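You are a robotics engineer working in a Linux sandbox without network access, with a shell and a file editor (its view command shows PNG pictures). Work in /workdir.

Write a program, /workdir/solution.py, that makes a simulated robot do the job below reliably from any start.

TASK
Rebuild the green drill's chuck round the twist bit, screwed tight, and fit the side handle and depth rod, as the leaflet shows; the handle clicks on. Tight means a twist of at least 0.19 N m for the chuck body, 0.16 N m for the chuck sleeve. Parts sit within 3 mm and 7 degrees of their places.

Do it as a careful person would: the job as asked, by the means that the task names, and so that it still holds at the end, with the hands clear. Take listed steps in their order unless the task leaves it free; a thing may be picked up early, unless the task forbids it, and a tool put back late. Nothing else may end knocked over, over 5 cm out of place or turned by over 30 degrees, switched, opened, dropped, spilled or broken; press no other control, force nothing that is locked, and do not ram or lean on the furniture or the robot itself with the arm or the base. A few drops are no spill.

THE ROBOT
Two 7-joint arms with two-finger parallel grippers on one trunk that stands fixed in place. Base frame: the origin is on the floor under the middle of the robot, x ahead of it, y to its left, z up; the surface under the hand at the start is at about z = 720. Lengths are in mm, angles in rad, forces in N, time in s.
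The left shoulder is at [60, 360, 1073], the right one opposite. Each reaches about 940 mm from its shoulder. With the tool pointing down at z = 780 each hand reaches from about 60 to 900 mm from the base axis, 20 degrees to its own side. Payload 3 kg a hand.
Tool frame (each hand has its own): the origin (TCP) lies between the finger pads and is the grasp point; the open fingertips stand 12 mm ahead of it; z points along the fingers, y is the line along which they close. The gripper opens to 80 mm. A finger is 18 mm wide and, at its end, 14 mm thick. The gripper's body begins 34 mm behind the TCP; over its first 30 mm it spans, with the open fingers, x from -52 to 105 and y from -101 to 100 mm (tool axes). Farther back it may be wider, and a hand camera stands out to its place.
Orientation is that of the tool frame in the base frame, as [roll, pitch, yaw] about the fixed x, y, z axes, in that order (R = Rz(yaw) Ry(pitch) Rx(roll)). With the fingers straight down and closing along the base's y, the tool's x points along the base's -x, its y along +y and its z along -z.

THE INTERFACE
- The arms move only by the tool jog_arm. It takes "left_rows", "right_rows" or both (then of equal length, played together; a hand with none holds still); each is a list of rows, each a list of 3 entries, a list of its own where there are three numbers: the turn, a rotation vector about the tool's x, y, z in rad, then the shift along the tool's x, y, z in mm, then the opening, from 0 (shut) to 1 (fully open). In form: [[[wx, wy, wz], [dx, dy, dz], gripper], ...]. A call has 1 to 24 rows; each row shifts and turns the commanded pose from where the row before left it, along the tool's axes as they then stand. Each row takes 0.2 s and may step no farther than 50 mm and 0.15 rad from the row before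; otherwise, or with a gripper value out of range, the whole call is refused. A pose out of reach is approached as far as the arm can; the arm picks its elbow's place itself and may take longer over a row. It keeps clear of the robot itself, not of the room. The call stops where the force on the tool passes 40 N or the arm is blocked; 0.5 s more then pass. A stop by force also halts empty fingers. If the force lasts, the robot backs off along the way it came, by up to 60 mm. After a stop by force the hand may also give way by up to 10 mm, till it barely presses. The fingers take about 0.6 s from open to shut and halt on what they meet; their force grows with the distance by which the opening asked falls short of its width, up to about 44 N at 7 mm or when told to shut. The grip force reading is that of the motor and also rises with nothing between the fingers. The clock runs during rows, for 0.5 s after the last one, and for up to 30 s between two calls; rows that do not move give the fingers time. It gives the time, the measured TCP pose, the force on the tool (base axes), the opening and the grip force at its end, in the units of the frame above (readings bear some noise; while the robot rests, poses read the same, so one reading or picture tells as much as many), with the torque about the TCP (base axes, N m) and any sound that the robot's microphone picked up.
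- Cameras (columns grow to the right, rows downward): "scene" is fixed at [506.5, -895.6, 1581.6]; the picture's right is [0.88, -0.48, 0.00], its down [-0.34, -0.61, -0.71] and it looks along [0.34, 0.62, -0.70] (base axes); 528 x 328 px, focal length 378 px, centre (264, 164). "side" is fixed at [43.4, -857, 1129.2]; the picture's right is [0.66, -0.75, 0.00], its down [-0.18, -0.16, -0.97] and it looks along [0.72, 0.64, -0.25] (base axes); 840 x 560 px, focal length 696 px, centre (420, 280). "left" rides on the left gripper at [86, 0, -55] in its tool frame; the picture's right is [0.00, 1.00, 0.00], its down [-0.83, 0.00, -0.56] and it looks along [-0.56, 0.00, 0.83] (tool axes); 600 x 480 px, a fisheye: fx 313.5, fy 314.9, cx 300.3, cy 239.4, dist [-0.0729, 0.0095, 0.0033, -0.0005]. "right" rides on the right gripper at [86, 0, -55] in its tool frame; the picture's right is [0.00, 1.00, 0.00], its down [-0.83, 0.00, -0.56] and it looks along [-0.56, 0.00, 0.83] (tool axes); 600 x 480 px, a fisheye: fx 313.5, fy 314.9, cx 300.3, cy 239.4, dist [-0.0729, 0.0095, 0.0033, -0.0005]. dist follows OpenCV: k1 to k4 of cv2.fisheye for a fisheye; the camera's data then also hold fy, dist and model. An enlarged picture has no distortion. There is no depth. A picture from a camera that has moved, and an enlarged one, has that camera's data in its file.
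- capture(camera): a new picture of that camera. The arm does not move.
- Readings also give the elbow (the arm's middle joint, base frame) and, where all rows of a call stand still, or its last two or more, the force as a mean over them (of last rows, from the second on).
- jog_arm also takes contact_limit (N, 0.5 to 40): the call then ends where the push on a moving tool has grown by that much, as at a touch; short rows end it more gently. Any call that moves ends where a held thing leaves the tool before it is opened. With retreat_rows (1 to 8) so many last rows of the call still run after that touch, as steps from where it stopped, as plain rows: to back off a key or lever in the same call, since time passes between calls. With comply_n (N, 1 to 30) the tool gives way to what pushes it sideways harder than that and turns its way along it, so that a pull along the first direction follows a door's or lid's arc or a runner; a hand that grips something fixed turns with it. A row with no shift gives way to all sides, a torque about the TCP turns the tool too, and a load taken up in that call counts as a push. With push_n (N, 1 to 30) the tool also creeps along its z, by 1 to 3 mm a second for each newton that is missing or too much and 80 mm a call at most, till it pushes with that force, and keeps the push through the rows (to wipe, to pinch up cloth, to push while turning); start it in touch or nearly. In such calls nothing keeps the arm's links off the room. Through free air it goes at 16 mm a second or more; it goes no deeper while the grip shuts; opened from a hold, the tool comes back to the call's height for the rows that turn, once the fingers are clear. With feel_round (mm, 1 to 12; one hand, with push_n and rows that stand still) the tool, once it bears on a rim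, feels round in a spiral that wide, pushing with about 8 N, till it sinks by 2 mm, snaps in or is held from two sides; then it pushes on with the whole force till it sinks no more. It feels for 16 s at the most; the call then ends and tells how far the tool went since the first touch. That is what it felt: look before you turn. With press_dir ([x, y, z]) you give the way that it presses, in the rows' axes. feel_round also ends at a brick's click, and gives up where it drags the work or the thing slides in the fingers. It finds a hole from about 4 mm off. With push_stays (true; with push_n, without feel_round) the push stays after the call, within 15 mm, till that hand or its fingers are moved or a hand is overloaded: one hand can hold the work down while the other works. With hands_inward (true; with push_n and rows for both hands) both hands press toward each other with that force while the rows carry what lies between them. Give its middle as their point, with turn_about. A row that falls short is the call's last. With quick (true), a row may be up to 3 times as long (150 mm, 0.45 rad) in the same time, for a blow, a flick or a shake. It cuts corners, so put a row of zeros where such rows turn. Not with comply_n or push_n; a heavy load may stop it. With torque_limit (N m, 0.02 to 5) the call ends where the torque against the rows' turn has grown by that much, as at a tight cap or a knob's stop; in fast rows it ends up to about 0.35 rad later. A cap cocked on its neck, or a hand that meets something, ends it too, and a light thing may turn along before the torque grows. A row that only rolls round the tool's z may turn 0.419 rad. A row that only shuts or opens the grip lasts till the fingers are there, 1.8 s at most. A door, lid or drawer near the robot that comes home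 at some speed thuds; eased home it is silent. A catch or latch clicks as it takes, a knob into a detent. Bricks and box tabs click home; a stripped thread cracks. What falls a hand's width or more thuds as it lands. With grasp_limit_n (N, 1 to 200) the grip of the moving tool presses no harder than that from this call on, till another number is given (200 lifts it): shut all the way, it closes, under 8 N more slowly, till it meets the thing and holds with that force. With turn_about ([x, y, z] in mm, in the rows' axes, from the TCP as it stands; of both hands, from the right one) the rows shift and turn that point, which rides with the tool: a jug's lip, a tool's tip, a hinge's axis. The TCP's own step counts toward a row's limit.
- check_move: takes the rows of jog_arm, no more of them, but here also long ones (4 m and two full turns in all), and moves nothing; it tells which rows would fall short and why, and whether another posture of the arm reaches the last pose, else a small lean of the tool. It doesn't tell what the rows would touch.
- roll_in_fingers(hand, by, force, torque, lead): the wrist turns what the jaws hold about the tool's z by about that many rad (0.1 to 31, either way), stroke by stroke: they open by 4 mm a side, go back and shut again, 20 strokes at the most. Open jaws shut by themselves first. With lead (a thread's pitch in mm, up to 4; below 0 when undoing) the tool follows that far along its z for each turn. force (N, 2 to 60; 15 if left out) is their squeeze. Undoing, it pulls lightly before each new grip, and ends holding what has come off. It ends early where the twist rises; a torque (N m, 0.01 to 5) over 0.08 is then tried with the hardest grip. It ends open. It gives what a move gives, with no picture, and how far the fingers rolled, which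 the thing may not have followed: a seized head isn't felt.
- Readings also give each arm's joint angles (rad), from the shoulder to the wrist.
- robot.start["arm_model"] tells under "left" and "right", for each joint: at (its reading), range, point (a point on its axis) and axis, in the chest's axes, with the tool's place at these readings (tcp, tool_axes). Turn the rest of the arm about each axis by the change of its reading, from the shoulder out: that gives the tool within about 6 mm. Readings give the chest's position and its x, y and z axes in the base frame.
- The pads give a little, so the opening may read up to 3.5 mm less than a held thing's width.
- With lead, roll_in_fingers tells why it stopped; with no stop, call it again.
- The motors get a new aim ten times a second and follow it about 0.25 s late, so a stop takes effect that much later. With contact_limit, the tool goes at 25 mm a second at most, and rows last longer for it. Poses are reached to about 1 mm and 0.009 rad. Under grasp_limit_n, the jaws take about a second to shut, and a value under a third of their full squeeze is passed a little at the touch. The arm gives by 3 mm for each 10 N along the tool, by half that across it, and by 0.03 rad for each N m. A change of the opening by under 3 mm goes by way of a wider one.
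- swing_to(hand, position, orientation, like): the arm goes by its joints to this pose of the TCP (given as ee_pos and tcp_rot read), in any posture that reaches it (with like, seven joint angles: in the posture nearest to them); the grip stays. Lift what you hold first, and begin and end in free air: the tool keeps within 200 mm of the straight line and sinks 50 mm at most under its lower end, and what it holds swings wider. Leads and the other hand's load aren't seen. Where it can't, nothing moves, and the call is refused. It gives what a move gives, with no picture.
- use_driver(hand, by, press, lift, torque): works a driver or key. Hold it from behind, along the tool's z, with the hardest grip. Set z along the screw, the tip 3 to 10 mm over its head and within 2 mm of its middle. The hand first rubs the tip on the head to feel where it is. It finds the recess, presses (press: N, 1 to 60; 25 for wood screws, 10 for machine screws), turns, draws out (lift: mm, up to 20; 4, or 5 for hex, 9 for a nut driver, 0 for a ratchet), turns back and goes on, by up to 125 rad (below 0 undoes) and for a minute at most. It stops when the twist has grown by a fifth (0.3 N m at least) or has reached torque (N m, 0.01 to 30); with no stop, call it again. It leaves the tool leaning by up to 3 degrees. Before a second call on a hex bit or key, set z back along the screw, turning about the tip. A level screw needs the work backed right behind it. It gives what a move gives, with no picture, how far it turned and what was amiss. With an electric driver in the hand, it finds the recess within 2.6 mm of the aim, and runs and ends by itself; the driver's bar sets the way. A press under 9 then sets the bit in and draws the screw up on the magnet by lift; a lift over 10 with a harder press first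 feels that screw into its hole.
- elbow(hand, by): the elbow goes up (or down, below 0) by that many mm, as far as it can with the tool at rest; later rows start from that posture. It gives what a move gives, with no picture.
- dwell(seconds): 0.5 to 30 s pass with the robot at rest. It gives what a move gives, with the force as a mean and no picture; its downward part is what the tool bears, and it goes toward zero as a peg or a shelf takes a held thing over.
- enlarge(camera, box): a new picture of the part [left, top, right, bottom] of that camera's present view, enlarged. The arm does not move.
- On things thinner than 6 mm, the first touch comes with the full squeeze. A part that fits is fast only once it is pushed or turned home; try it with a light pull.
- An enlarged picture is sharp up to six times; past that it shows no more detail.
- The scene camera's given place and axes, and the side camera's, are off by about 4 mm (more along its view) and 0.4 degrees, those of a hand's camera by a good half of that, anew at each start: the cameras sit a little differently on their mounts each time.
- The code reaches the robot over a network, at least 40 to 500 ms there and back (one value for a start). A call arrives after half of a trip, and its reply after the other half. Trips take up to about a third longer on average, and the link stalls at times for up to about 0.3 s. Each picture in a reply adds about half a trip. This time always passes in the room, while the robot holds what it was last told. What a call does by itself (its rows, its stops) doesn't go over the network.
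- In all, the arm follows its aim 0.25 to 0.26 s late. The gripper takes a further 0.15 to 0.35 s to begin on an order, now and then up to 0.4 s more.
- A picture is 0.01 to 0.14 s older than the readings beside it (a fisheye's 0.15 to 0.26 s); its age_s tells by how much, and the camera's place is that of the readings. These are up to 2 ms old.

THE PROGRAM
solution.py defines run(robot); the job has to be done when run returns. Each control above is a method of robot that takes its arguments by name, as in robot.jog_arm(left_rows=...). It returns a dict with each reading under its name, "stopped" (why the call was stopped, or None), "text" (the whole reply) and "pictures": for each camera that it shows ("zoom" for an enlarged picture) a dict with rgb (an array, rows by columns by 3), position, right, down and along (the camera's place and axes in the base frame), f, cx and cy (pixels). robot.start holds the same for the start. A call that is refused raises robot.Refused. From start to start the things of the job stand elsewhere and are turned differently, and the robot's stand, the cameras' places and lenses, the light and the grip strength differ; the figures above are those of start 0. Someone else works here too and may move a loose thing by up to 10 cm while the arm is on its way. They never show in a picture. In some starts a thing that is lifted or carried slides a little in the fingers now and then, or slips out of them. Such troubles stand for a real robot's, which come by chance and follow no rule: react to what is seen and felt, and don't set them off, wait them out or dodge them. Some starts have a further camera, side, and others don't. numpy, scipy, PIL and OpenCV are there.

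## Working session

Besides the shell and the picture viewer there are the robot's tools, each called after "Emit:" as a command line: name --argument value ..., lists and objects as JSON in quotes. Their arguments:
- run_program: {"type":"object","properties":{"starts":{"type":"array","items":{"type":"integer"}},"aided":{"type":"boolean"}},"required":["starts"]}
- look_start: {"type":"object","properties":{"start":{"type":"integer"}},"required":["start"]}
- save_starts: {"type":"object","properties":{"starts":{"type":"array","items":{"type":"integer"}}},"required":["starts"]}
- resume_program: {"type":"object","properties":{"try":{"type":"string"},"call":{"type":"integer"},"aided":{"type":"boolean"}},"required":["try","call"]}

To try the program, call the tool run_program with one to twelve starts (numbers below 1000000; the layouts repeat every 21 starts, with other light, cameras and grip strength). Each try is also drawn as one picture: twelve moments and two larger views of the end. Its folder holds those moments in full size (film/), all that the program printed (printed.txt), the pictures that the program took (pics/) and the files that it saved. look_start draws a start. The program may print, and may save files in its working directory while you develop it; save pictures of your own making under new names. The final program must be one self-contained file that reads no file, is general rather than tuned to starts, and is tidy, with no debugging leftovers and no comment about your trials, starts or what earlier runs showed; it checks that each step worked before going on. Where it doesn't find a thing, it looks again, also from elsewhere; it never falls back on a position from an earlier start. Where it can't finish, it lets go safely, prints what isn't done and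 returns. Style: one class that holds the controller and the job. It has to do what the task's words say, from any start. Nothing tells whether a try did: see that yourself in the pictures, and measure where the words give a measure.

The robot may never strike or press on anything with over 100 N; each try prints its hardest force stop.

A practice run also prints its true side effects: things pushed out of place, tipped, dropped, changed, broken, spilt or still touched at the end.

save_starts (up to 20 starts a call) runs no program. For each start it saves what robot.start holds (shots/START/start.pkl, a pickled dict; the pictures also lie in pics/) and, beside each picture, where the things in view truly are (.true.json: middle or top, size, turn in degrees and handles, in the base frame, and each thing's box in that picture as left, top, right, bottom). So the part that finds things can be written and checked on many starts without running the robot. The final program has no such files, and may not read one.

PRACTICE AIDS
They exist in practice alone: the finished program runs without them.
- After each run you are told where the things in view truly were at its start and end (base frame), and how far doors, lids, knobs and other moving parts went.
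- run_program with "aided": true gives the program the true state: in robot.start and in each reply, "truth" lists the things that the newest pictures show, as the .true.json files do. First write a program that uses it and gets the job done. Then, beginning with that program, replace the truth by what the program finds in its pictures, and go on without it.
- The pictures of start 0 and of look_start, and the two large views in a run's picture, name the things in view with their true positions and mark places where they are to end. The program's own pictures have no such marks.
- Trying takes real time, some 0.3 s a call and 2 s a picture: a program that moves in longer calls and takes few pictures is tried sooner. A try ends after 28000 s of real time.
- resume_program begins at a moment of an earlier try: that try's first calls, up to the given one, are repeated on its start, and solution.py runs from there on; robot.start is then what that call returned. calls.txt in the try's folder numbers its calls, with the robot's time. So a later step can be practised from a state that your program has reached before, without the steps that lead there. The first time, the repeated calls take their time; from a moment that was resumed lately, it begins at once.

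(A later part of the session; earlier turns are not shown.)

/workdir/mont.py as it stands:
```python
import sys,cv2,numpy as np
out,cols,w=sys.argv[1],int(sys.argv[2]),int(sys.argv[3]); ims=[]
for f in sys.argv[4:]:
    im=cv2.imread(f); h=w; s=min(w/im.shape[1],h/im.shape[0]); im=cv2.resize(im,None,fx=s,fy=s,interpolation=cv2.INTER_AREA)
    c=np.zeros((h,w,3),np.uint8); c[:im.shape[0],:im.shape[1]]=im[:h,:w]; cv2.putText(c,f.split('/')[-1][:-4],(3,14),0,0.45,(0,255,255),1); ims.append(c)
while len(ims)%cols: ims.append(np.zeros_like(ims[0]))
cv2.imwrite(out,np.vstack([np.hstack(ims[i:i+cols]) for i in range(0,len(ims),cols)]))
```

```bash
cd /workdir && cut -c1-260 runs/014_start1/log.txt
```

```text
#1 t=2.1 grip<calibrate  right=1 grasp_limit_n=200 p=[527.8 -158.8 1114.2] F=[-0.2 -0.7 -0.3] Mz=0.01 w=56.2  
#2 t=2.9 grip<calibrate  right=1 grasp_limit_n=200 p=[527.8 -158.8 1114.2] F=[0.5 0.4 -0.6] Mz=0.02 w=56.2  
  fit 5 calibrate X [ 530.75 -157.18 1110.9 ] yaw180.0 tilt179.9 share=0.91 
#6 t=6.9 grip<calibrate  left=1 grasp_limit_n=200 p=[448.6 279.0 1107.1] F=[0.6 0.7 -0.3] Mz=0.0 w=56.1  
#7 t=7.6 grip<calibrate  left=1 grasp_limit_n=200 p=[448.6 279.0 1107.1] F=[-0.9 -0.8 0.4] Mz=0.0 w=56.1  
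  fit 10 calibrate X [ 450.33  278.46 1112.61] yaw179.9 tilt179.7 share=0.93 
#11 t=12.3 survey  right=7 p=[540.3 -331.0 1063.7] F=[0.1 0.0 0.6] Mz=0.0 w=0.2  
#14 t=15.2 survey  left=5 p=[542.9 221.0 1064.0] F=[-0.6 -0.3 -1.0] Mz=0.02 w=0.0  
  fit 16 find_fixtures DRILL [780.83 -30.77 940.  ] yaw-89.8 tilt0.0 share=0.80 
  fit 16 find_fixtures RACK [801.37 230.66 754.5 ] yaw-90.6 tilt0.0 share=0.88 
  fit 16 find_fixtures LEAFLET [ 972.57 -259.05  721.46] yaw-96.5 tilt0.0 share=0.92 
  fit 17 spot HANDLE [735.77 385.89 720.  ] yaw16.2 tilt0.0 share=0.94 err[ 1.3  1.3 -0.1] true yaw16.0 tilt0 z[720.0, 750.0]
  fit 18 spot BODY [ 639.55 -171.52  719.  ] yaw0.0 tilt0.0 share=0.37 err[-85.5 129.5  -0. ] true yaw74.0 tilt0 z[720.0, 753.0]
  fit 19 spot BODY [ 727.98 -300.97  719.08] yaw0.0 tilt0.0 share=0.89 err[3.  0.  0.1] true yaw74.0 tilt0 z[720.0, 753.0]
  fit 20 spot SLEEVE [ 638.76 -168.17  720.06] yaw0.0 tilt0.0 share=0.92 err[ 1.8 -0.2  0.1] true yaw-172.0 tilt0 z[720.0, 756.0]
#21 t=36.9 travel<park  left=7 p=[477.1 379.6 1035.0] F=[0.1 -0.5 0.1] Mz=0.01 w=0.0  
#22 t=40.8 travel<survey  right=14 p=[779.7 -31.0 993.8] F=[0.7 0.8 -1.5] Mz=0.01 w=80.0  
  fit 24 survey NOSE [780.22 -29.95 939.39] yaw-89.8 tilt0.0 share=0.93 
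  plan side handle left grip 5 at [676. 369. 740.   0.   0.   0.  16.] to [ 610.  163.  740.    0.    0.    0. -120.] False 0.56 2.06 cpu2.1
#25 t=48.6 travel<park  right=16 p=[480.8 -378.5 1033.2] F=[0.0 0.5 1.0] Mz=0.02 w=80.0 cpu2.8 
#26 t=51.9 travel<pick  left=12 p=[676.3 366.7 770.5] F=[-0.5 -0.8 0.0] Mz=0.03 w=52.2  
  fit 29 pick HANDLE [734.09 384.65 719.41] yaw16.2 tilt0.0 share=0.83 err[-0.3 -0.  -0.6] true yaw16.0 tilt0 z[720.0, 750.0]
#30 t=54.8 settle<pick  left=1 p=[675.1 367.0 771.1] F=[-0.3 0.2 0.1] Mz=0.02 w=52.2  
#31 t=55.5 settle<pick  left=1 p=[674.0 367.9 771.2] F=[-0.3 0.5 -0.8] Mz=0.01 w=52.2  
#32 t=56.3 settle<pick  left=1 p=[675.5 367.2 771.3] F=[-0.6 1.3 0.2] Mz=-0.01 w=52.2  
#33 t=57.0 settle<pick  left=1 p=[674.1 367.1 771.2] F=[0.0 0.0 0.3] Mz=-0.02 w=52.2  
#34 t=57.8 settle<pick  left=1 p=[675.4 367.3 771.0] F=[-0.9 0.2 -0.4] Mz=0.02 w=52.2  
#35 t=59.8 pick<fetch  left=7 cl=5 p=[674.7 367.8 740.1] F=[0.8 0.5 0.5] Mz=0.0 w=52.2  
#36 t=61.4 grip<pick  left=1 grasp_limit_n=200 p=[674.6 367.6 740.1] F=[0.7 -0.6 0.0] Mz=0.0 w=29.3  
#37 t=63.0 pick<fetch  left=5 p=[674.6 367.6 784.5] F=[-0.5 -0.2 -1.0] Mz=-0.02 w=29.3  
#38 t=69.1 travel<hover  left=24 p=[618.8 188.9 792.5] F=[0.0 -0.6 -0.8] Mz=-0.01 w=29.3  
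#39 t=70.9 travel<hover  left=6 p=[609.7 162.7 786.6] F=[-0.2 0.3 -0.8] Mz=0.0 w=29.3  
  fit 42 check_hold HANDLE [578.72 108.6  765.54] yaw-119.9 tilt0.2 share=0.78 err[ 0.2 -0.1 -1.5] true yaw-120.0 tilt0 z[767.0, 797.0]
#43 t=74.9 set_down<fetch  left=8 cl=4 p=[610.4 162.0 746.9] F=[0.1 0.1 -1.4] Mz=-0.03 w=29.3  
#44 t=77.7 set_down<fetch  left=13 cl=2 p=[610.6 162.1 740.0] F=[-0.2 0.5 0.4] Mz=-0.02 w=29.3  stopped in row 11: CONTACT
#45 t=78.9 grip<let_go  left=1 grasp_limit_n=200 p=[610.5 162.0 739.9] F=[-0.6 -0.8 0.3] Mz=0.01 w=52.1  
#46 t=80.2 lift<let_go  left=4 p=[610.8 164.1 772.1] F=[0.6 0.7 -1.2] Mz=-0.01 w=52.1  
  plan side handle right grip 0 at [579. 108. 736.   0.   0.   0.  60.] to [780. -30. 934.   0.   0.   0.  90.] True 0.75 0.65 cpu0.7
#47 t=86.7 travel<park  left=24 p=[480.7 378.9 1033.4] F=[0.9 -0.6 -0.5] Mz=0.01 w=52.1  
#48 t=91.5 travel<pick  right=19 p=[579.0 108.6 768.9] F=[-1.0 0.2 1.1] Mz=-0.02 w=80.0  
  fit 51 pick HANDLE [579.62 108.32 719.76] yaw-119.8 tilt0.0 share=0.80 err[ 0.1  0.6 -0.3] true yaw-120.0 tilt0 z[720.0, 750.0]
#52 t=95.3 pick<fetch  right=7 cl=5 p=[579.9 109.0 736.2] F=[0.3 0.6 -0.3] Mz=0.0 w=80.0  
#53 t=97.0 grip<pick  right=1 grasp_limit_n=200 p=[579.9 108.9 736.2] F=[0.3 -0.4 0.2] Mz=-0.02 w=57.7  
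#54 t=98.5 pick<fetch  right=5 p=[579.0 107.6 781.3] F=[0.1 0.1 -1.5] Mz=0.0 w=57.7  
#55 t=104.0 travel<hover  right=17 p=[780.1 -30.0 984.7] F=[-0.5 0.5 -0.6] Mz=-0.01 w=57.7  
  fit 58 check_hold HANDLE [780.32 -33.23 970.94] yaw-90.5 tilt3.8 share=0.39 err[-0.4 -1.1  6.8] true yaw-91.0 tilt9 z[947.0, 1006.0]
  fit 58 check_hold HANDLE [780.21 -32.82 967.62] yaw-90.8 tilt8.7 share=0.77 err[-0.2  0.2 -0.4] true yaw-91.0 tilt9 z[947.0, 1006.0]
#59 t=107.2 settle<insert  right=3 p=[780.1 -30.2 960.3] F=[0.6 0.1 -1.1] Mz=-0.01 w=57.7  
#60 t=108.0 settle<insert  right=1 p=[780.8 -30.1 961.3] F=[-0.1 0.1 -1.0] Mz=-0.03 w=57.7  
#61 t=109.0 settle<insert  right=1 p=[780.1 -29.1 960.0] F=[-0.1 0.1 -2.1] Mz=0.02 w=57.7  
#62 t=109.7 settle<insert  right=1 p=[779.7 -30.2 961.3] F=[0.0 -0.7 -0.8] Mz=0.01 w=57.7  
#63 t=110.5 settle<insert  right=1 p=[780.7 -29.2 959.6] F=[0.4 -0.5 -1.5] Mz=-0.03 w=57.7  
#64 t=113.2 insert<fit_handle  right=14 cl=3 p=[780.2 -29.8 943.3] F=[-0.7 0.9 -1.0] Mz=-0.03 w=57.7  stopped in row 11: CONTACT
#65 t=114.8 press<fit_handle  right=4 push_n=12 p=[780.0 -30.0 934.5] F=[-6.8 -5.6 10.1] Mz=0.05 w=57.7  heard: snap
#66 t=116.3 press<fit_handle  right=4 push_n=20 p=[780.0 -29.9 934.5] F=[-5.6 -5.4 17.4] Mz=0.01 w=57.7  
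#67 t=118.3 grip<let_go  right=1 grasp_limit_n=200 p=[780.0 -30.0 934.5] F=[-2.2 -0.2 0.1] Mz=-0.01 w=77.9  
#68 t=120.1 lift<let_go  right=6 p=[780.5 -27.4 967.1] F=[-1.2 0.1 0.2] Mz=0.02 w=77.9  
  fit 71 confirm HANDLE [780.09 -29.52 917.33] yaw-90.0 tilt0.3 share=0.76 err[ 0.1  0.6 -0.5] true yaw-90.0 tilt0 z[918.0, 948.0]
  plan chuck body right grip 0 at [ 728. -301.  746.    0.    0.    0.   10.] to [780. -30. 977.   0.   0.   0.  -0.] True 0.40 0.41 cpu1.8
#72 t=129.3 travel<pick  right=21 p=[727.6 -300.9 777.4] F=[1.1 0.6 0.0] Mz=0.0 w=52.8 cpu2.9 
  fit 74 pick BODY [ 725.72 -301.28  719.35] yaw10.0 tilt0.0 share=0.85 err[ 0.7 -0.3  0.3] true yaw74.0 tilt0 z[720.0, 753.0]
#75 t=131.5 settle<pick  right=1 p=[726.2 -302.6 778.7] F=[0.5 0.2 0.5] Mz=-0.01 w=52.8  
#76 t=132.3 settle<pick  right=1 p=[725.7 -301.6 778.7] F=[-0.4 -0.3 0.1] Mz=0.0 w=52.8  
#77 t=134.2 pick<fetch  right=7 cl=5 p=[725.0 -300.2 746.4] F=[0.4 0.9 0.3] Mz=0.0 w=52.8  
#78 t=135.9 grip<pick  right=1 grasp_limit_n=200 p=[725.0 -300.4 746.6] F=[0.0 -0.3 0.5] Mz=0.0 w=30.5  
#79 t=137.5 pick<fetch  right=5 p=[724.2 -299.1 790.8] F=[-0.1 0.9 -1.4] Mz=-0.03 w=30.5  
#80 t=143.1 travel<hover  right=18 p=[780.7 -31.5 1000.7] F=[-1.2 0.2 -0.8] Mz=0.01 w=30.5  
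  fit 82 check_hold BODY [782.08 -31.69 972.23] yaw-0.2 tilt1.1 share=0.96 err[ 0.8  0.1 -0.8] true yaw64.0 tilt1 z[973.0, 1007.0]
#83 t=145.4 settle<insert  right=2 p=[780.2 -29.9 989.6] F=[0.5 1.4 -0.7] Mz=0.01 w=30.7  
#84 t=146.4 settle<insert  right=1 p=[778.1 -29.5 988.1] F=[0.1 0.5 -2.2] Mz=-0.02 w=30.6  
#85 t=147.2 settle<insert  right=1 p=[779.3 -29.0 988.4] F=[0.4 0.9 -1.9] Mz=0.0 w=30.6  
#86 t=147.9 settle<insert  right=1 p=[779.5 -30.1 988.4] F=[0.1 -0.6 -1.5] Mz=-0.04 w=30.6  
#87 t=148.7 settle<insert  right=1 p=[779.3 -29.1 989.3] F=[-0.6 0.8 -1.4] Mz=0.02 w=30.6  
#88 t=151.1 insert<fit_body  right=8 cl=3 p=[779.6 -30.1 976.2] F=[0.3 0.1 -2.3] Mz=-0.03 w=30.6  stopped in row 8: CONTACT
#89 t=152.2 grip<screw  right=1 grasp_limit_n=200 p=[779.3 -29.0 976.2] F=[-0.4 0.1 0.8] Mz=-0.06 w=42.4  
#90 t=155.6 screw<fit_body  right=13 p=[779.2 -28.8 977.6] F=[0.3 0.4 0.4] Mz=-0.01 w=42.4  
#91 t=156.6 settle<screw  right=1 p=[779.7 -30.7 975.0] F=[1.3 -0.3 0.2] Mz=-0.01 w=42.4  
#92 t=157.4 settle<screw  right=1 p=[780.3 -29.6 977.0] F=[0.1 0.0 0.3] Mz=-0.01 w=42.4  
#93 t=159.1 grip<screw  right=1 grasp_limit_n=26 p=[780.4 -29.6 976.3] F=[0.8 -1.5 -1.2] Mz=-0.06 w=30.6  
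#94 t=162.8 screw<fit_body  right=16 torque_limit=0.15 p=[779.9 -29.9 975.2] F=[-8.6 -4.5 -0.5] Mz=0.02 w=30.6  
#95 t=164.8 grip<screw  right=1 grasp_limit_n=200 p=[779.9 -29.9 975.3] F=[0.1 0.3 -0.8] Mz=0.03 w=42.3  
#96 t=168.6 screw<fit_body  right=16 p=[780.5 -29.2 975.2] F=[-1.2 1.0 -0.2] Mz=0.01 w=42.3  
#97 t=169.3 settle<screw  right=1 p=[780.1 -30.5 975.4] F=[-0.7 0.6 0.5] Mz=0.01 w=42.3  
#98 t=171.0 grip<screw  right=1 grasp_limit_n=26 p=[779.8 -30.0 976.1] F=[0.1 0.4 1.4] Mz=-0.03 w=30.5  
#99 t=174.8 screw<fit_body  right=16 torque_limit=0.15 p=[780.1 -30.1 975.2] F=[0.2 0.6 3.4] Mz=0.0 w=30.5  
#100 t=176.0 grip<screw  right=1 grasp_limit_n=200 p=[779.9 -30.4 973.7] F=[0.6 0.5 0.3] Mz=-0.01 w=42.5  
#101 t=179.7 screw<fit_body  right=16 p=[780.1 -29.6 974.3] F=[0.1 0.0 0.1] Mz=-0.01 w=42.5  
#102 t=180.5 settle<screw  right=1 p=[781.5 -30.6 973.9] F=[0.4 0.1 0.3] Mz=0.02 w=42.5  
#103 t=181.2 settle<screw  right=1 p=[778.7 -29.9 975.4] F=[-0.2 -0.8 -0.1] Mz=-0.02 w=42.5  
#104 t=182.0 settle<screw  right=1 p=[780.8 -29.1 973.4] F=[0.3 -0.2 0.0] Mz=0.02 w=42.5  
#105 t=182.8 settle<screw  right=1 p=[779.3 -30.7 974.6] F=[0.6 -0.7 0.8] Mz=0.03 w=42.5  
#106 t=183.6 settle<screw  right=1 p=[780.5 -29.9 974.6] F=[-0.7 -0.7 -0.7] Mz=-0.01 w=42.5  
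#107 t=185.3 grip<screw  right=1 grasp_limit_n=26 p=[780.5 -29.8 974.7] F=[0.2 1.0 0.0] Mz=0.0 w=30.6  
#108 t=189.1 screw<fit_body  right=16 torque_limit=0.15 p=[779.9 -29.7 973.5] F=[-2.6 0.1 0.6] Mz=-0.08 w=30.6  
#109 t=190.7 grip<screw  right=1 grasp_limit_n=200 p=[780.8 -30.7 972.9] F=[-0.5 -0.6 0.0] Mz=0.01 w=42.7  
#110 t=194.6 screw<fit_body  right=16 p=[780.9 -29.9 974.5] F=[0.9 0.7 0.3] Mz=-0.03 w=42.7  
#111 t=195.4 settle<screw  right=1 p=[780.0 -29.6 972.5] F=[0.1 -0.6 -0.5] Mz=0.02 w=42.7  
#112 t=197.0 grip<screw  right=1 grasp_limit_n=26 p=[780.2 -29.9 972.6] F=[0.0 0.6 -0.7] Mz=0.02 w=30.6  
#113 t=200.8 screw<fit_body  right=16 torque_limit=0.15 p=[779.8 -29.8 971.8] F=[1.1 -0.6 0.7] Mz=-0.04 w=30.6  
#114 t=201.9 grip<screw  right=1 grasp_limit_n=200 p=[779.8 -29.7 971.8] F=[-0.4 -0.9 -0.9] Mz=0.01 w=42.6  
#115 t=205.8 screw<fit_body  right=16 p=[779.6 -29.2 970.6] F=[-1.1 0.4 0.0] Mz=0.0 w=42.6  
#116 t=206.6 settle<screw  right=1 p=[779.8 -30.0 972.9] F=[-0.4 0.0 -0.4] Mz=0.02 w=42.6  
#117 t=208.2 grip<screw  right=1 grasp_limit_n=26 p=[779.6 -30.1 972.6] F=[-5.8 -0.8 0.9] Mz=0.01 w=30.4  
#118 t=212.0 screw<fit_body  right=16 torque_limit=0.15 p=[780.3 -30.4 971.8] F=[-0.7 0.6 0.1] Mz=-0.04 w=30.4  
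#119 t=213.2 grip<screw  right=1 grasp_limit_n=200 p=[780.3 -30.5 971.8] F=[-0.1 0.3 -0.2] Mz=0.01 w=42.2  
#120 t=216.9 screw<fit_body  right=16 p=[781.0 -31.1 971.6] F=[0.2 -0.3 1.0] Mz=0.0 w=42.2  
#121 t=217.7 settle<screw  right=1 p=[779.6 -30.2 971.6] F=[0.1 -0.1 -0.1] Mz=-0.03 w=42.2  
#122 t=219.3 grip<screw  right=1 grasp_limit_n=26 p=[779.5 -30.2 971.7] F=[0.8 -2.7 -0.1] Mz=0.01 w=30.4  
#123 t=220.8 screw<fit_body  right=16 torque_limit=0.15 p=[779.9 -29.9 971.4] F=[-2.0 -2.5 0.8] Mz=-0.1 w=30.6  stopped in row 6: the torque grew by the amount asked; the commanded pose is now the measured one
#124 t=221.6 grip<tighten  right=1 grasp_limit_n=200 p=[779.9 -29.9 971.4] F=[-2.0 -1.7 0.5] Mz=-0.13 w=30.3  
#125 t=222.8 tighten<screw  right=3 p=[779.8 -29.9 971.4] F=[0.7 0.3 0.1] Mz=0.21 w=30.3  
#126 t=223.9 tighten<screw  right=3 p=[779.9 -29.9 971.4] F=[1.0 -0.2 -0.1] Mz=0.25 w=30.3  
#127 t=225.1 tighten<screw  right=3 p=[779.9 -29.9 971.4] F=[0.1 0.6 0.2] Mz=0.21 w=30.3  
#128 t=226.2 tighten<screw  right=3 p=[779.9 -29.9 971.4] F=[-0.5 -0.3 -0.9] Mz=0.31 w=30.3  
#129 t=227.4 tighten<screw  right=3 p=[779.9 -29.9 971.4] F=[0.3 0.0 0.4] Mz=0.36 w=30.3  
#130 t=228.6 grip<screw  right=1 grasp_limit_n=200 p=[779.9 -29.9 971.4] F=[0.8 0.1 0.9] Mz=0.04 w=48.4  
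#131 t=230.1 lift<screw  right=5 p=[779.7 -30.2 1005.5] F=[0.7 0.4 -0.3] Mz=0.02 w=48.4  
  fit 133 fit_body FACE [780.15 -30.1  944.15] yaw69.9 tilt0.0 share=0.95 err[ 0.1 -0.1  0.1] true yaw70.0 tilt0 z[944.0, 977.0]
  plan chuck jaw left grip 0 at [777. 278. 770.   0.   0.   0. -91.] to [629.  -5. 745.   0.   0.   0.   0.] False 0.59 1.76 cpu4.0
#134 t=241.9 travel<park  right=24 p=[526.7 -324.1 1037.7] F=[0.4 0.8 0.5] Mz=0.02 w=48.4 cpu5.2 
#135 t=243.8 travel<park  right=7 p=[479.2 -378.3 1035.4] F=[-0.3 0.7 0.3] Mz=0.03 w=48.4  
#136 t=249.0 travel<pick  left=21 p=[777.1 276.9 785.2] F=[0.3 0.1 -0.3] Mz=0.01 w=27.9  
  fit 138 pick JAW [775.15 282.14 744.94] yaw-90.6 tilt0.0 share=0.53 err[ 0.2  2.  -0.1] true yaw-90.0 tilt0 z[745.0, 777.0]
#139 t=251.1 settle<pick  left=1 p=[775.4 279.1 783.6] F=[0.4 -0.1 1.0] Mz=0.01 w=27.9  
#140 t=252.3 pick<fetch  left=3 cl=5 p=[774.7 278.9 769.7] F=[-0.6 -1.7 -0.6] Mz=0.01 w=27.9  
#141 t=253.4 grip<pick  left=1 grasp_limit_n=200 p=[774.6 279.3 769.5] F=[0.3 -0.6 0.3] Mz=0.03 w=5.5  
#142 t=254.8 pick<fetch  left=4 p=[774.5 279.6 786.0] F=[-0.1 -0.1 -0.7] Mz=0.0 w=4.9  
#143 t=260.2 travel<hover  left=21 p=[627.7 -5.4 789.0] F=[0.0 0.1 0.5] Mz=0.04 w=4.9  
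  fit 145 check_hold JAW [622.56  -5.11 761.35] yaw-0.5 tilt2.4 share=0.60 err[-6.  -0.2  6.3] true yaw0.0 tilt1 z[755.0, 787.0]
#146 t=264.2 set_down<fetch  left=8 cl=4 p=[632.8 -5.4 753.3] F=[0.4 0.5 0.6] Mz=0.01 w=4.9  stopped in row 8: CONTACT
#147 t=265.2 set_down<fetch  left=13 cl=2 p=[632.8 -5.5 753.3] F=[0.1 -0.6 0.4] Mz=-0.01 w=4.9  stopped in row 2: CONTACT
>>> 147 Trouble: something lies where the chuck jaw was to stand.
#148 t=266.9 back_off  left=6 cl=15 p=[632.1 -4.4 783.5] F=[0.2 0.3 0.3] Mz=0.0 w=4.9  
#149 t=268.1 travel<hover  left=2 p=[632.1 -5.9 792.8] F=[0.1 0.3 0.6] Mz=-0.01 w=4.9  
  fit 151 check_hold JAW [631.81  -5.88 760.29] yaw0.0 tilt2.7 share=0.99 err[-0.8  0.1  0.2] true yaw0.0 tilt2 z[760.0, 792.0]
#152 t=271.6 set_down<fetch  left=8 cl=4 p=[628.2 -4.9 758.5] F=[-0.6 -0.1 0.2] Mz=-0.03 w=4.9  
#153 t=273.8 set_down<fetch  left=13 cl=2 p=[626.6 -5.4 753.4] F=[-0.5 -0.4 0.2] Mz=-0.01 w=4.9  stopped in row 8: CONTACT
#154 t=274.9 grip<let_go  left=1 grasp_limit_n=200 p=[626.5 -5.4 753.3] F=[-0.6 0.2 0.2] Mz=0.0 w=28.3  
#155 t=276.3 lift<let_go  left=4 p=[626.4 -5.3 786.5] F=[-0.4 0.4 -0.4] Mz=-0.03 w=28.3  
  plan chuck jaw right grip 4 at [629.  -5. 746.   0.  -8.   0.  -0.] to [785. -18. 994.   8.  -3.   0.  70.] True 0.43 0.92 cpu1.0
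#156 t=281.6 travel<park  left=17 p=[479.8 379.5 1032.4] F=[-0.6 0.4 0.4] Mz=0.02 w=28.3  
#157 t=286.0 travel<pick  right=17 p=[628.2 -4.6 777.8] F=[0.1 0.1 -0.2] Mz=0.01 w=28.4  
  fit 159 pick JAW [617.7   -5.44 720.  ] yaw0.0 tilt0.0 share=0.20 err[13.8  0.6 11. ] true yaw0.0 tilt83 z[718.0, 732.0]
>>> 159 Trouble: the chuck jaw is not where it was.
#160 t=288.5 grip<back_off  right=1 grasp_limit_n=200 p=[628.3 -4.9 778.1] F=[0.1 0.4 -0.1] Mz=0.03 w=38.3  
#161 t=290.3 back_off  right=6 cl=15 p=[629.3 -4.5 808.8] F=[-0.3 -1.0 0.9] Mz=-0.02 w=38.3  
#162 t=292.5 travel<locate  right=7 p=[502.6 -7.3 933.0] F=[0.3 -0.3 -0.1] Mz=0.04 w=0.1  
  fit 165 spot JAW [829.47 322.59 720.02] yaw-163.6 tilt0.0 share=0.33 err[ 55.3  91.8 -25. ] true yaw-90.0 tilt0 z[745.0, 777.0]
  fit 166 spot JAW [ 728.88 -197.99  720.  ] yaw78.4 tilt0.0 share=0.19 err[ 125.7 -192.9   11. ] true yaw0.0 tilt83 z[718.0, 732.0]
  fit 167 spot JAW [ 978.32 -691.91  720.02] yaw-57.7 tilt0.0 share=0.90 err[ 374.8 -685.1   11. ] true yaw0.0 tilt83 z[718.0, 732.0]
>>> 167 Trouble: the chuck jaw cannot be gripped where it lies.
#168 t=302.7 back_off  right=6 cl=15 p=[503.3 -6.4 963.7] F=[0.5 -0.3 -0.2] Mz=0.02 w=0.1 cpu5.1 
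>>> 168 Trouble: the chuck jaw cannot be gripped where it lies.
#169 t=309.1 back_off  right=6 cl=15 p=[503.4 -6.7 993.6] F=[-0.4 0.0 1.1] Mz=0.01 w=0.1 cpu4.6 
>>> 169 Trouble: the chuck jaw cannot be gripped where it lies.
#170 t=315.4 back_off  right=6 cl=15 p=[504.9 -6.6 1023.3] F=[0.6 0.5 0.2] Mz=-0.01 w=0.1 cpu4.6 
>>> 170 Trouble: the chuck jaw cannot be gripped where it lies.
#171 t=323.7 travel<park  right=13 p=[479.6 -379.0 1033.2] F=[-0.2 0.2 -0.1] Mz=-0.01 w=0.1 cpu5.1 
>>> 171 Not fitted: chuck jaw, chuck jaw, chuck jaw, twist bit, chuck sleeve, depth rod; the chuck jaw cannot be gripped where it lies.
END t 323.7 cpu 70.753469636
```

```bash
cd /workdir && ls runs/014_start1/ov | tr '\n' ' '; python mont.py tmp/m.png 3 480 runs/014_start1/ov/013[3-9]* runs/014_start1/ov/01[4-6]*; for s in 0 3 13; do echo == $s; awk '/FACE/{f=1} f' runs/014_start$s/log.txt | cut -c1-230 | head -40; done
```

```text
0005_calibrate_X0.jpg 0005_calibrate_X1.jpg 0010_calibrate_X0.jpg 0010_calibrate_X1.jpg 0016_find_fixtures_DRILL0.jpg 0016_find_fixtures_DRILL1.jpg 0016_find_fixtures_LEAFLET0.jpg 0016_find_fixtures_RACK0.jpg 0017_spot_HANDLE0.jpg 0018_spot_BODY0.jpg 0019_spot_BODY0.jpg 0020_spot_SLEEVE0.jpg 0024_survey_NOSE0.jpg 0029_pick_HANDLE0.jpg 0029_pick_HANDLE1.jpg 0042_check_hold_HANDLE0.jpg 0042_check_hold_HANDLE1.jpg 0051_pick_HANDLE0.jpg 0051_pick_HANDLE1.jpg 0058_check_hold_HANDLE0.jpg 0058_check_hold_HANDLE1.jpg 0071_confirm_HANDLE0.jpg 0071_confirm_HANDLE1.jpg 0074_pick_BODY0.jpg 0082_check_hold_BODY0.jpg 0133_fit_body_FACE0.jpg 0138_pick_JAW0.jpg 0145_check_hold_JAW0.jpg 0151_check_hold_JAW0.jpg 0159_pick_JAW0.jpg 0165_spot_JAW0.jpg 0166_spot_JAW0.jpg 0167_spot_JAW0.jpg == 0
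  fit 119 fit_body FACE [ 780.08 -129.33  943.9 ] yaw50.2 tilt0.0 share=0.99 err[ 0.1  0.7 -0.1] true yaw170.0 tilt0 z[944.0, 977.0]
  plan chuck jaw left grip 0 at [776. 178. 770.   0.   0.   0. -90.] to [653.  -5. 745.   0.   0.   0.   0.] False 0.60 1.68 cpu4.3
#120 t=228.1 travel<park  right=24 p=[482.7 -373.5 1030.1] F=[-0.1 0.4 0.5] Mz=0.0 w=48.6 cpu5.2 
#121 t=229.2 travel<park  right=2 p=[478.3 -378.0 1030.6] F=[0.8 0.2 -0.4] Mz=-0.03 w=48.6  
#122 t=234.6 travel<pick  left=21 p=[776.4 178.7 783.3] F=[-0.5 0.4 0.3] Mz=-0.03 w=28.2  
  fit 124 pick JAW [775.   181.27 744.81] yaw-89.9 tilt0.1 share=0.65 err[ 0.   1.2 -0.2] true yaw-90.0 tilt0 z[745.0, 777.0]
#125 t=237.3 settle<pick  left=1 p=[775.7 178.1 784.3] F=[-0.3 -0.5 -0.8] Mz=-0.01 w=28.2  
#126 t=238.2 settle<pick  left=1 p=[775.0 179.0 784.7] F=[-0.1 0.4 0.1] Mz=-0.01 w=28.2  
#127 t=239.1 settle<pick  left=1 p=[773.9 176.9 783.5] F=[-0.5 -0.4 0.0] Mz=-0.01 w=28.2  
#128 t=239.9 settle<pick  left=1 p=[775.2 178.9 785.4] F=[0.1 0.8 0.1] Mz=-0.01 w=28.2  
#129 t=240.8 settle<pick  left=1 p=[775.5 177.5 783.3] F=[0.2 0.2 0.7] Mz=0.01 w=28.2  
#130 t=242.1 pick<fetch  left=3 cl=5 p=[774.6 178.6 769.7] F=[0.0 0.3 0.1] Mz=-0.05 w=28.2  
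#131 t=243.4 grip<pick  left=1 grasp_limit_n=200 p=[774.5 178.6 769.8] F=[-1.1 0.0 -0.6] Mz=-0.03 w=5.4  
#132 t=244.9 pick<fetch  left=4 p=[773.4 178.4 785.3] F=[0.2 1.2 0.2] Mz=-0.01 w=5.4  
#133 t=250.5 travel<hover  left=21 p=[653.7 -6.4 789.6] F=[-0.1 -0.4 -0.3] Mz=0.05 w=5.4  
  fit 135 check_hold JAW [653.9   -6.47 763.94] yaw0.1 tilt3.4 share=1.00 err[ 1.  -0.4 -1.1] true yaw0.0 tilt0 z[765.0, 797.0]
#136 t=254.5 set_down<fetch  left=8 cl=4 p=[651.3 -2.7 752.1] F=[-0.5 0.0 -0.2] Mz=-0.01 w=5.4  
#137 t=257.8 set_down<fetch  left=14 cl=2 p=[651.9 -5.3 744.9] F=[0.2 0.5 0.6] Mz=0.02 w=5.4  stopped in row 13: CONTACT
#138 t=259.1 grip<let_go  left=1 grasp_limit_n=200 p=[651.9 -5.4 744.8] F=[0.9 -0.3 -0.8] Mz=0.0 w=28.5  
#139 t=260.6 lift<let_go  left=4 p=[651.2 -5.3 777.0] F=[0.3 -0.7 -0.9] Mz=-0.04 w=28.5  
  plan chuck jaw right grip 4 at [655.  -5. 746.   0.  -8.   0.  -0.] to [ 788. -119.  994.    6.   -5.    0.   50.] True 0.43 0.84 cpu1.2
#140 t=266.2 travel<park  left=17 p=[479.8 380.0 1034.4] F=[0.1 -0.2 0.0] Mz=-0.01 w=28.5 cpu1.6 
#141 t=270.6 travel<pick  right=17 p=[654.4 -4.6 779.2] F=[-0.4 0.4 -0.2] Mz=0.02 w=28.2  
  fit 143 pick JAW [649.96  -4.89 719.93] yaw-0.8 tilt0.0 share=0.87 err[ 1.1  0.1 -0.1] true yaw0.0 tilt0 z[720.0, 752.0]
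#144 t=273.3 settle<pick  right=1 p=[654.5 -4.9 777.8] F=[0.5 0.2 1.1] Mz=0.03 w=28.2  
#145 t=274.2 settle<pick  right=1 p=[652.9 -5.2 778.8] F=[0.0 0.7 -0.4] Mz=0.02 w=28.2  
#146 t=275.1 settle<pick  right=1 p=[654.3 -4.5 778.0] F=[0.3 -0.4 0.2] Mz=-0.01 w=28.2  
#147 t=276.0 settle<pick  right=1 p=[654.4 -5.0 777.9] F=[0.5 0.3 0.0] Mz=-0.02 w=28.2  
#148 t=278.1 pick<fetch  right=7 cl=5 p=[653.8 -5.1 746.0] F=[0.5 -0.4 0.0] Mz=0.0 w=28.2  
#149 t=279.4 grip<pick  right=1 grasp_limit_n=200 p=[653.7 -5.1 745.9] F=[0.5 -0.1 -0.4] Mz=-0.02 w=5.7  
#150 t=281.1 pick<fetch  right=5 p=[655.1 -5.7 789.4] F=[-0.4 -0.8 -0.4] Mz=0.02 w=5.7  
#151 t=286.6 travel<hover  right=18 p=[789.1 -118.3 1028.1] F=[-0.6 0.1 -0.9] Mz=0.01 w=5.7  
  fit 153 check_hold JAW [ 787.59 -119.69 1001.81] yaw49.9 tilt2.3 share=0.93 err[ 1.6  1.1 -1.2] true yaw50.0 tilt0 z[1003.0, 1035.0]
#154 t=289.5 settle<insert  right=3 p=[787.6 -120.0 1009.1] F=[-0.5 -0.1 -0.5] Mz=-0.02 w=5.7  
#155 t=290.4 settle<insert  right=1 p=[788.3 -121.6 1006.4] F=[-1.2 -0.6 -0.1] Mz=0.0 w=5.7  
#156 t=291.3 settle<insert  right=1 p=[787.5 -119.3 1007.6] F=[-0.5 0.3 -0.3] Mz=0.01 w=5.7  
#157 t=292.2 settle<insert  right=1 p=[788.0 -119.5 1007.5] F=[0.4 0.4 -0.6] Mz=-0.01 w=5.7  
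#158 t=293.1 settle<insert  right=1 p=[788.1 -121.1 1007.2] F=[0.5 -0.3 0.2] Mz=0.03 w=5.7  
#159 t=294.7 insert<fit_jaw  right=10 cl=3 p=[788.1 -120.7 1002.4] F=[-0.6 -0.6 0.3] Mz=-0.02 w=5.7  stopped in row 4: CONTACT
#160 t=300.7 press<insert  right=4 push_n=8 feel_round=2 p=[789.5 -118.2 990.3] F=[0.2 -0.3 0.2] Mz=-0.02 w=5.7  the right tool went since the first touch: [0.7 2.3 -12.1] | stopped in row 4: it sank and bears again or is held fro
== 3
  fit 102 fit_body FACE [ 780.09 -130.07  943.87] yaw94.9 tilt0.0 share=0.99 err[ 0.1 -0.1 -0.1] true yaw-25.0 tilt0 z[944.0, 977.0]
  plan chuck jaw left grip 0 at [774. 178. 770.   0.   0.   0. -90.] to [653.  -5. 745.   0.   0.   0.   0.] False 0.60 1.57 cpu3.7
#103 t=223.5 travel<park  right=24 p=[484.0 -375.6 1032.1] F=[0.6 0.9 0.5] Mz=0.0 w=48.2 cpu4.6 
#104 t=224.6 travel<park  right=2 p=[479.1 -379.4 1032.5] F=[-0.4 0.5 -1.1] Mz=-0.01 w=48.2  
#105 t=230.1 travel<pick  left=21 p=[774.8 178.0 783.9] F=[0.7 -0.6 -0.5] Mz=-0.01 w=27.9  
  fit 107 pick JAW [774.98 181.16 744.74] yaw-90.1 tilt0.2 share=0.86 err[-0.1  1.1 -0.3] true yaw-90.0 tilt0 z[745.0, 777.0]
#108 t=233.3 pick<fetch  left=3 cl=5 p=[774.3 177.8 770.7] F=[-0.1 0.5 -0.1] Mz=0.01 w=27.9  
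#109 t=234.7 grip<pick  left=1 grasp_limit_n=200 p=[774.3 177.8 770.9] F=[-0.2 0.4 -0.5] Mz=0.01 w=5.6  
#110 t=236.2 pick<fetch  left=4 p=[774.6 179.5 786.6] F=[-0.4 -0.6 0.4] Mz=-0.03 w=5.6  
#111 t=241.8 travel<hover  left=21 p=[653.4 -5.9 790.1] F=[-0.4 1.0 0.3] Mz=-0.01 w=5.6  
  fit 113 check_hold JAW [652.47  -5.85 763.93] yaw-0.2 tilt3.6 share=1.00 err[ 0.6  0.1 -0.2] true yaw0.0 tilt0 z[764.0, 796.0]
#114 t=245.9 set_down<fetch  left=8 cl=4 p=[653.6 -5.9 752.5] F=[-0.2 0.6 -0.5] Mz=0.0 w=5.6  
#115 t=248.9 set_down<fetch  left=14 cl=2 p=[652.0 -4.6 746.0] F=[0.5 0.0 -0.1] Mz=0.0 w=5.6  stopped in row 11: CONTACT
#116 t=250.2 grip<let_go  left=1 grasp_limit_n=200 p=[651.9 -4.6 745.9] F=[-0.3 0.0 -0.2] Mz=0.01 w=28.4  
#117 t=251.8 lift<let_go  left=4 p=[652.5 -3.3 777.6] F=[-0.4 0.3 -0.6] Mz=0.02 w=28.4  
  plan chuck jaw right grip 3 at [654.  -5. 746.   0.   8.  -0.  -0.] to [ 779. -116.  994.   -8.   -1.    0.   95.] True 0.43 0.72 cpu1.0
#118 t=257.3 travel<park  left=17 p=[480.1 378.5 1033.7] F=[0.2 0.0 -0.1] Mz=0.05 w=28.4  
#119 t=261.7 travel<pick  right=17 p=[655.0 -5.0 778.8] F=[0.1 -0.1 -0.5] Mz=0.02 w=28.3  
  fit 121 pick JAW [648.29  -4.66 719.65] yaw0.3 tilt0.0 share=0.98 err[ 0.4  0.3 -0.4] true yaw0.0 tilt0 z[720.0, 752.0]
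#122 t=264.7 settle<pick  right=1 p=[653.2 -4.4 777.2] F=[0.0 -0.7 0.6] Mz=-0.03 w=28.3  
#123 t=266.9 pick<fetch  right=7 cl=5 p=[653.2 -4.5 746.3] F=[-0.7 0.0 0.1] Mz=0.01 w=28.3  
#124 t=268.2 grip<pick  right=1 grasp_limit_n=200 p=[653.4 -4.7 746.2] F=[0.7 0.1 0.3] Mz=0.01 w=5.6  
#125 t=270.0 pick<fetch  right=5 p=[651.6 -4.6 789.4] F=[-0.7 -0.1 -1.0] Mz=-0.02 w=5.6  
#126 t=277.7 travel<hover  right=24 p=[703.8 -115.4 1032.7] F=[0.1 -0.2 -0.3] Mz=0.0 w=5.6 cpu2.0 
#127 t=279.1 travel<hover  right=3 p=[778.5 -115.9 1032.7] F=[0.0 -0.5 0.0] Mz=0.02 w=5.6  
  fit 129 check_hold JAW [ 778.97 -119.82 1006.45] yaw95.0 tilt2.9 share=1.00 err[ 0.1  0.5 -0.6] true yaw95.0 tilt0 z[1006.0, 1039.0]
#130 t=282.3 settle<insert  right=3 p=[779.4 -116.4 1006.7] F=[-0.2 0.2 0.4] Mz=-0.02 w=5.6  
#131 t=283.2 settle<insert  right=1 p=[779.2 -114.8 1007.5] F=[0.1 -1.0 -0.1] Mz=-0.03 w=5.6  
#132 t=284.1 settle<insert  right=1 p=[778.8 -115.4 1006.7] F=[-0.5 0.2 0.9] Mz=0.04 w=5.6  
#133 t=285.1 settle<insert  right=1 p=[778.9 -115.9 1006.5] F=[-0.4 -0.3 -1.3] Mz=0.01 w=5.6  
#134 t=286.0 settle<insert  right=1 p=[778.4 -115.5 1007.2] F=[-0.4 -0.2 0.1] Mz=0.02 w=5.6  
#135 t=287.7 insert<fit_jaw  right=10 cl=3 p=[778.6 -115.4 1002.4] F=[-0.3 0.3 0.3] Mz=-0.04 w=5.6  stopped in row 5: CONTACT
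#136 t=294.1 press<insert  right=4 push_n=8 feel_round=2 p=[779.3 -114.3 989.4] F=[-1.4 -0.2 2.0] Mz=0.02 w=5.6  the right tool went since the first touch: [0.4 0.3 0.0] | stopped in row 4: it sank and bears again or is held from 
#137 t=295.5 grip<let_go  right=1 grasp_limit_n=200 p=[779.3 -114.4 989.4] F=[-0.4 -0.6 0.1] Mz=0.01 w=15.2  
#138 t=297.0 lift<let_go  right=4 p=[779.4 -114.2 1013.7] F=[0.7 0.6 -0.2] Mz=0.0 w=15.2  
  fit 140 confirm JAW [ 779.7  -122.88  960.56] yaw94.9 tilt0.2 share=0.75 err[-0.3 -2.8 -1.4] true yaw95.0 tilt0 z[962.0, 994.0]
Traceback (most recent call last):
  File "/workdir/dev.py", line 98, in go
    try: (job or Job)(rec).run()
         ~~~~~~~~~~~~~~~~~~~~~^^
== 13
  fit 105 fit_body FACE [779.95 -79.94 943.58] yaw94.8 tilt0.0 share=1.00 err[-0.   0.1 -0.4] true yaw-25.0 tilt0 z[944.0, 977.0]
  plan chuck jaw left grip 0 at [778. 227. 770.   0.   0.   0. -90.] to [604.  -4. 745.   0.   0.   0.   0.] False 0.60 1.64 cpu3.2
#106 t=211.1 travel<park  right=24 p=[508.3 -351.4 1034.2] F=[0.6 -0.1 0.4] Mz=0.02 w=48.5 cpu4.3 
#107 t=212.7 travel<park  right=5 p=[478.7 -379.5 1033.5] F=[-1.1 0.2 -0.4] Mz=0.03 w=48.5  
#108 t=218.1 travel<pick  left=21 p=[777.0 227.0 784.0] F=[-0.1 -0.5 -0.1] Mz=0.01 w=27.7  
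  fit 110 pick JAW [774.84 230.24 744.76] yaw-90.4 tilt0.2 share=0.83 err[-0.2  0.2 -0.2] true yaw-90.0 tilt0 z[745.0, 777.0]
#111 t=220.5 settle<pick  left=1 p=[775.8 227.6 783.7] F=[-0.6 -0.4 0.2] Mz=0.03 w=27.7  
#112 t=221.3 settle<pick  left=1 p=[774.3 227.6 783.9] F=[-0.6 0.2 0.2] Mz=0.03 w=27.7  
#113 t=222.1 settle<pick  left=1 p=[774.6 227.7 784.9] F=[0.2 0.3 -0.2] Mz=0.03 w=27.7  
#114 t=223.3 pick<fetch  left=3 cl=5 p=[774.9 227.4 769.9] F=[-0.4 0.2 -0.6] Mz=0.0 w=27.7  
#115 t=224.6 grip<pick  left=1 grasp_limit_n=200 p=[774.7 227.2 769.9] F=[1.1 -1.1 -0.3] Mz=0.01 w=5.5  
#116 t=226.0 pick<fetch  left=4 p=[774.4 227.2 786.0] F=[0.2 -0.1 -0.3] Mz=-0.03 w=5.5  
#117 t=231.6 travel<hover  left=22 p=[604.3 -2.9 790.6] F=[0.2 -0.3 0.1] Mz=0.02 w=5.5  
  fit 119 check_hold JAW [602.77  -2.82 765.01] yaw-0.4 tilt3.1 share=0.96 err[ 1.   0.2 -1.1] true yaw0.0 tilt1 z[766.0, 798.0]
#120 t=235.3 set_down<fetch  left=8 cl=4 p=[603.7 -4.4 751.1] F=[0.7 0.1 0.0] Mz=-0.02 w=5.5  
#121 t=238.2 set_down<fetch  left=13 cl=2 p=[604.3 -4.6 745.0] F=[-0.4 0.5 -0.1] Mz=0.0 w=5.5  stopped in row 11: CONTACT
#122 t=239.8 grip<let_go  left=1 grasp_limit_n=200 p=[604.3 -4.6 745.0] F=[0.6 0.5 -0.4] Mz=0.0 w=28.3  
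#123 t=241.3 lift<let_go  left=4 p=[603.5 -4.5 776.1] F=[-0.2 -0.7 0.3] Mz=0.0 w=28.3  
  plan chuck jaw right grip 3 at [606.  -5. 746.   0.   8.  -0.  -0.] to [779. -66. 994.  -8.  -1.   0.  95.] True 0.42 0.81 cpu1.1
#124 t=246.7 travel<park  left=17 p=[479.3 379.6 1034.7] F=[0.6 0.0 -0.1] Mz=-0.01 w=28.3  
#125 t=248.2 park<travel swing_to hand=left p=[479.7 379.6 1033.9] F=[0.3 0.0 0.3] Mz=0.03 w=28.3  
#126 t=252.6 travel<pick  right=17 p=[606.3 -4.5 777.7] F=[0.5 0.3 -0.8] Mz=0.04 w=28.6  
  fit 128 pick JAW [599.56  -4.28 719.79] yaw1.3 tilt0.0 share=0.80 err[ 0.7  0.7 -0.2] true yaw0.0 tilt0 z[720.0, 752.0]
#129 t=255.0 settle<pick  right=1 p=[603.9 -4.6 778.1] F=[-0.1 0.4 -0.8] Mz=-0.03 w=28.6  
#130 t=255.8 settle<pick  right=1 p=[605.3 -3.8 777.3] F=[-0.8 -0.1 -0.3] Mz=-0.01 w=28.6  
#131 t=256.7 settle<pick  right=1 p=[604.8 -4.5 778.8] F=[1.1 0.1 -0.6] Mz=-0.01 w=28.6  
#132 t=258.7 pick<fetch  right=7 cl=5 p=[604.4 -3.5 745.9] F=[0.6 0.0 -0.3] Mz=0.03 w=28.6  
#133 t=260.1 grip<pick  right=1 grasp_limit_n=200 p=[604.4 -3.5 746.0] F=[0.0 -0.5 0.1] Mz=0.01 w=5.4  
#134 t=261.8 pick<fetch  right=5 p=[603.7 -3.8 791.0] F=[0.0 -0.2 0.2] Mz=-0.02 w=5.4  
#135 t=269.0 travel<hover  right=24 p=[704.6 -65.0 1029.4] F=[-0.4 0.5 -0.3] Mz=0.0 w=5.4 cpu1.6 
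#136 t=270.2 travel<hover  right=3 p=[778.1 -64.4 1031.0] F=[-0.1 -0.6 -0.2] Mz=0.01 w=5.4  
  fit 138 check_hold JAW [ 778.86  -67.7  1003.31] yaw95.4 tilt2.8 share=1.00 err[-0.1  0.6 -0.8] true yaw95.0 tilt0 z[1004.0, 1037.0]
#139 t=272.9 settle<insert  right=3 p=[779.0 -66.4 1007.9] F=[0.6 -0.5 -1.3] Mz=0.02 w=5.4  
#140 t=273.8 settle<insert  right=1 p=[778.8 -66.2 1008.4] F=[0.1 -0.6 0.3] Mz=0.03 w=5.4  
#141 t=275.4 insert<fit_jaw  right=10 cl=3 p=[778.6 -66.4 1002.7] F=[-1.1 -0.7 0.8] Mz=0.01 w=5.4  stopped in row 5: CONTACT
#142 t=279.3 press<insert  right=4 push_n=8 feel_round=2 p=[778.3 -64.8 989.5] F=[-0.4 -0.7 0.9] Mz=0.01 w=5.4  the right tool went since the first touch: [0.0 1.2 -13.2] | stopped in row 4: it sank and bears again or is held from
#143 t=280.5 grip<let_go  right=1 grasp_limit_n=200 p=[778.3 -64.8 989.4] F=[0.3 -0.4 0.3] Mz=0.02 w=15.4  
#144 t=282.0 lift<let_go  right=4 p=[778.9 -65.1 1014.0] F=[-0.6 0.1 -0.1] Mz=0.02 w=15.4  
  fit 146 confirm JAW [778.75 -71.12 961.22] yaw94.8 tilt0.5 share=0.94 err[-0.  -0.  -0.8] true yaw94.0 tilt0 z[962.0, 994.0]
Traceback (most recent call last):
```

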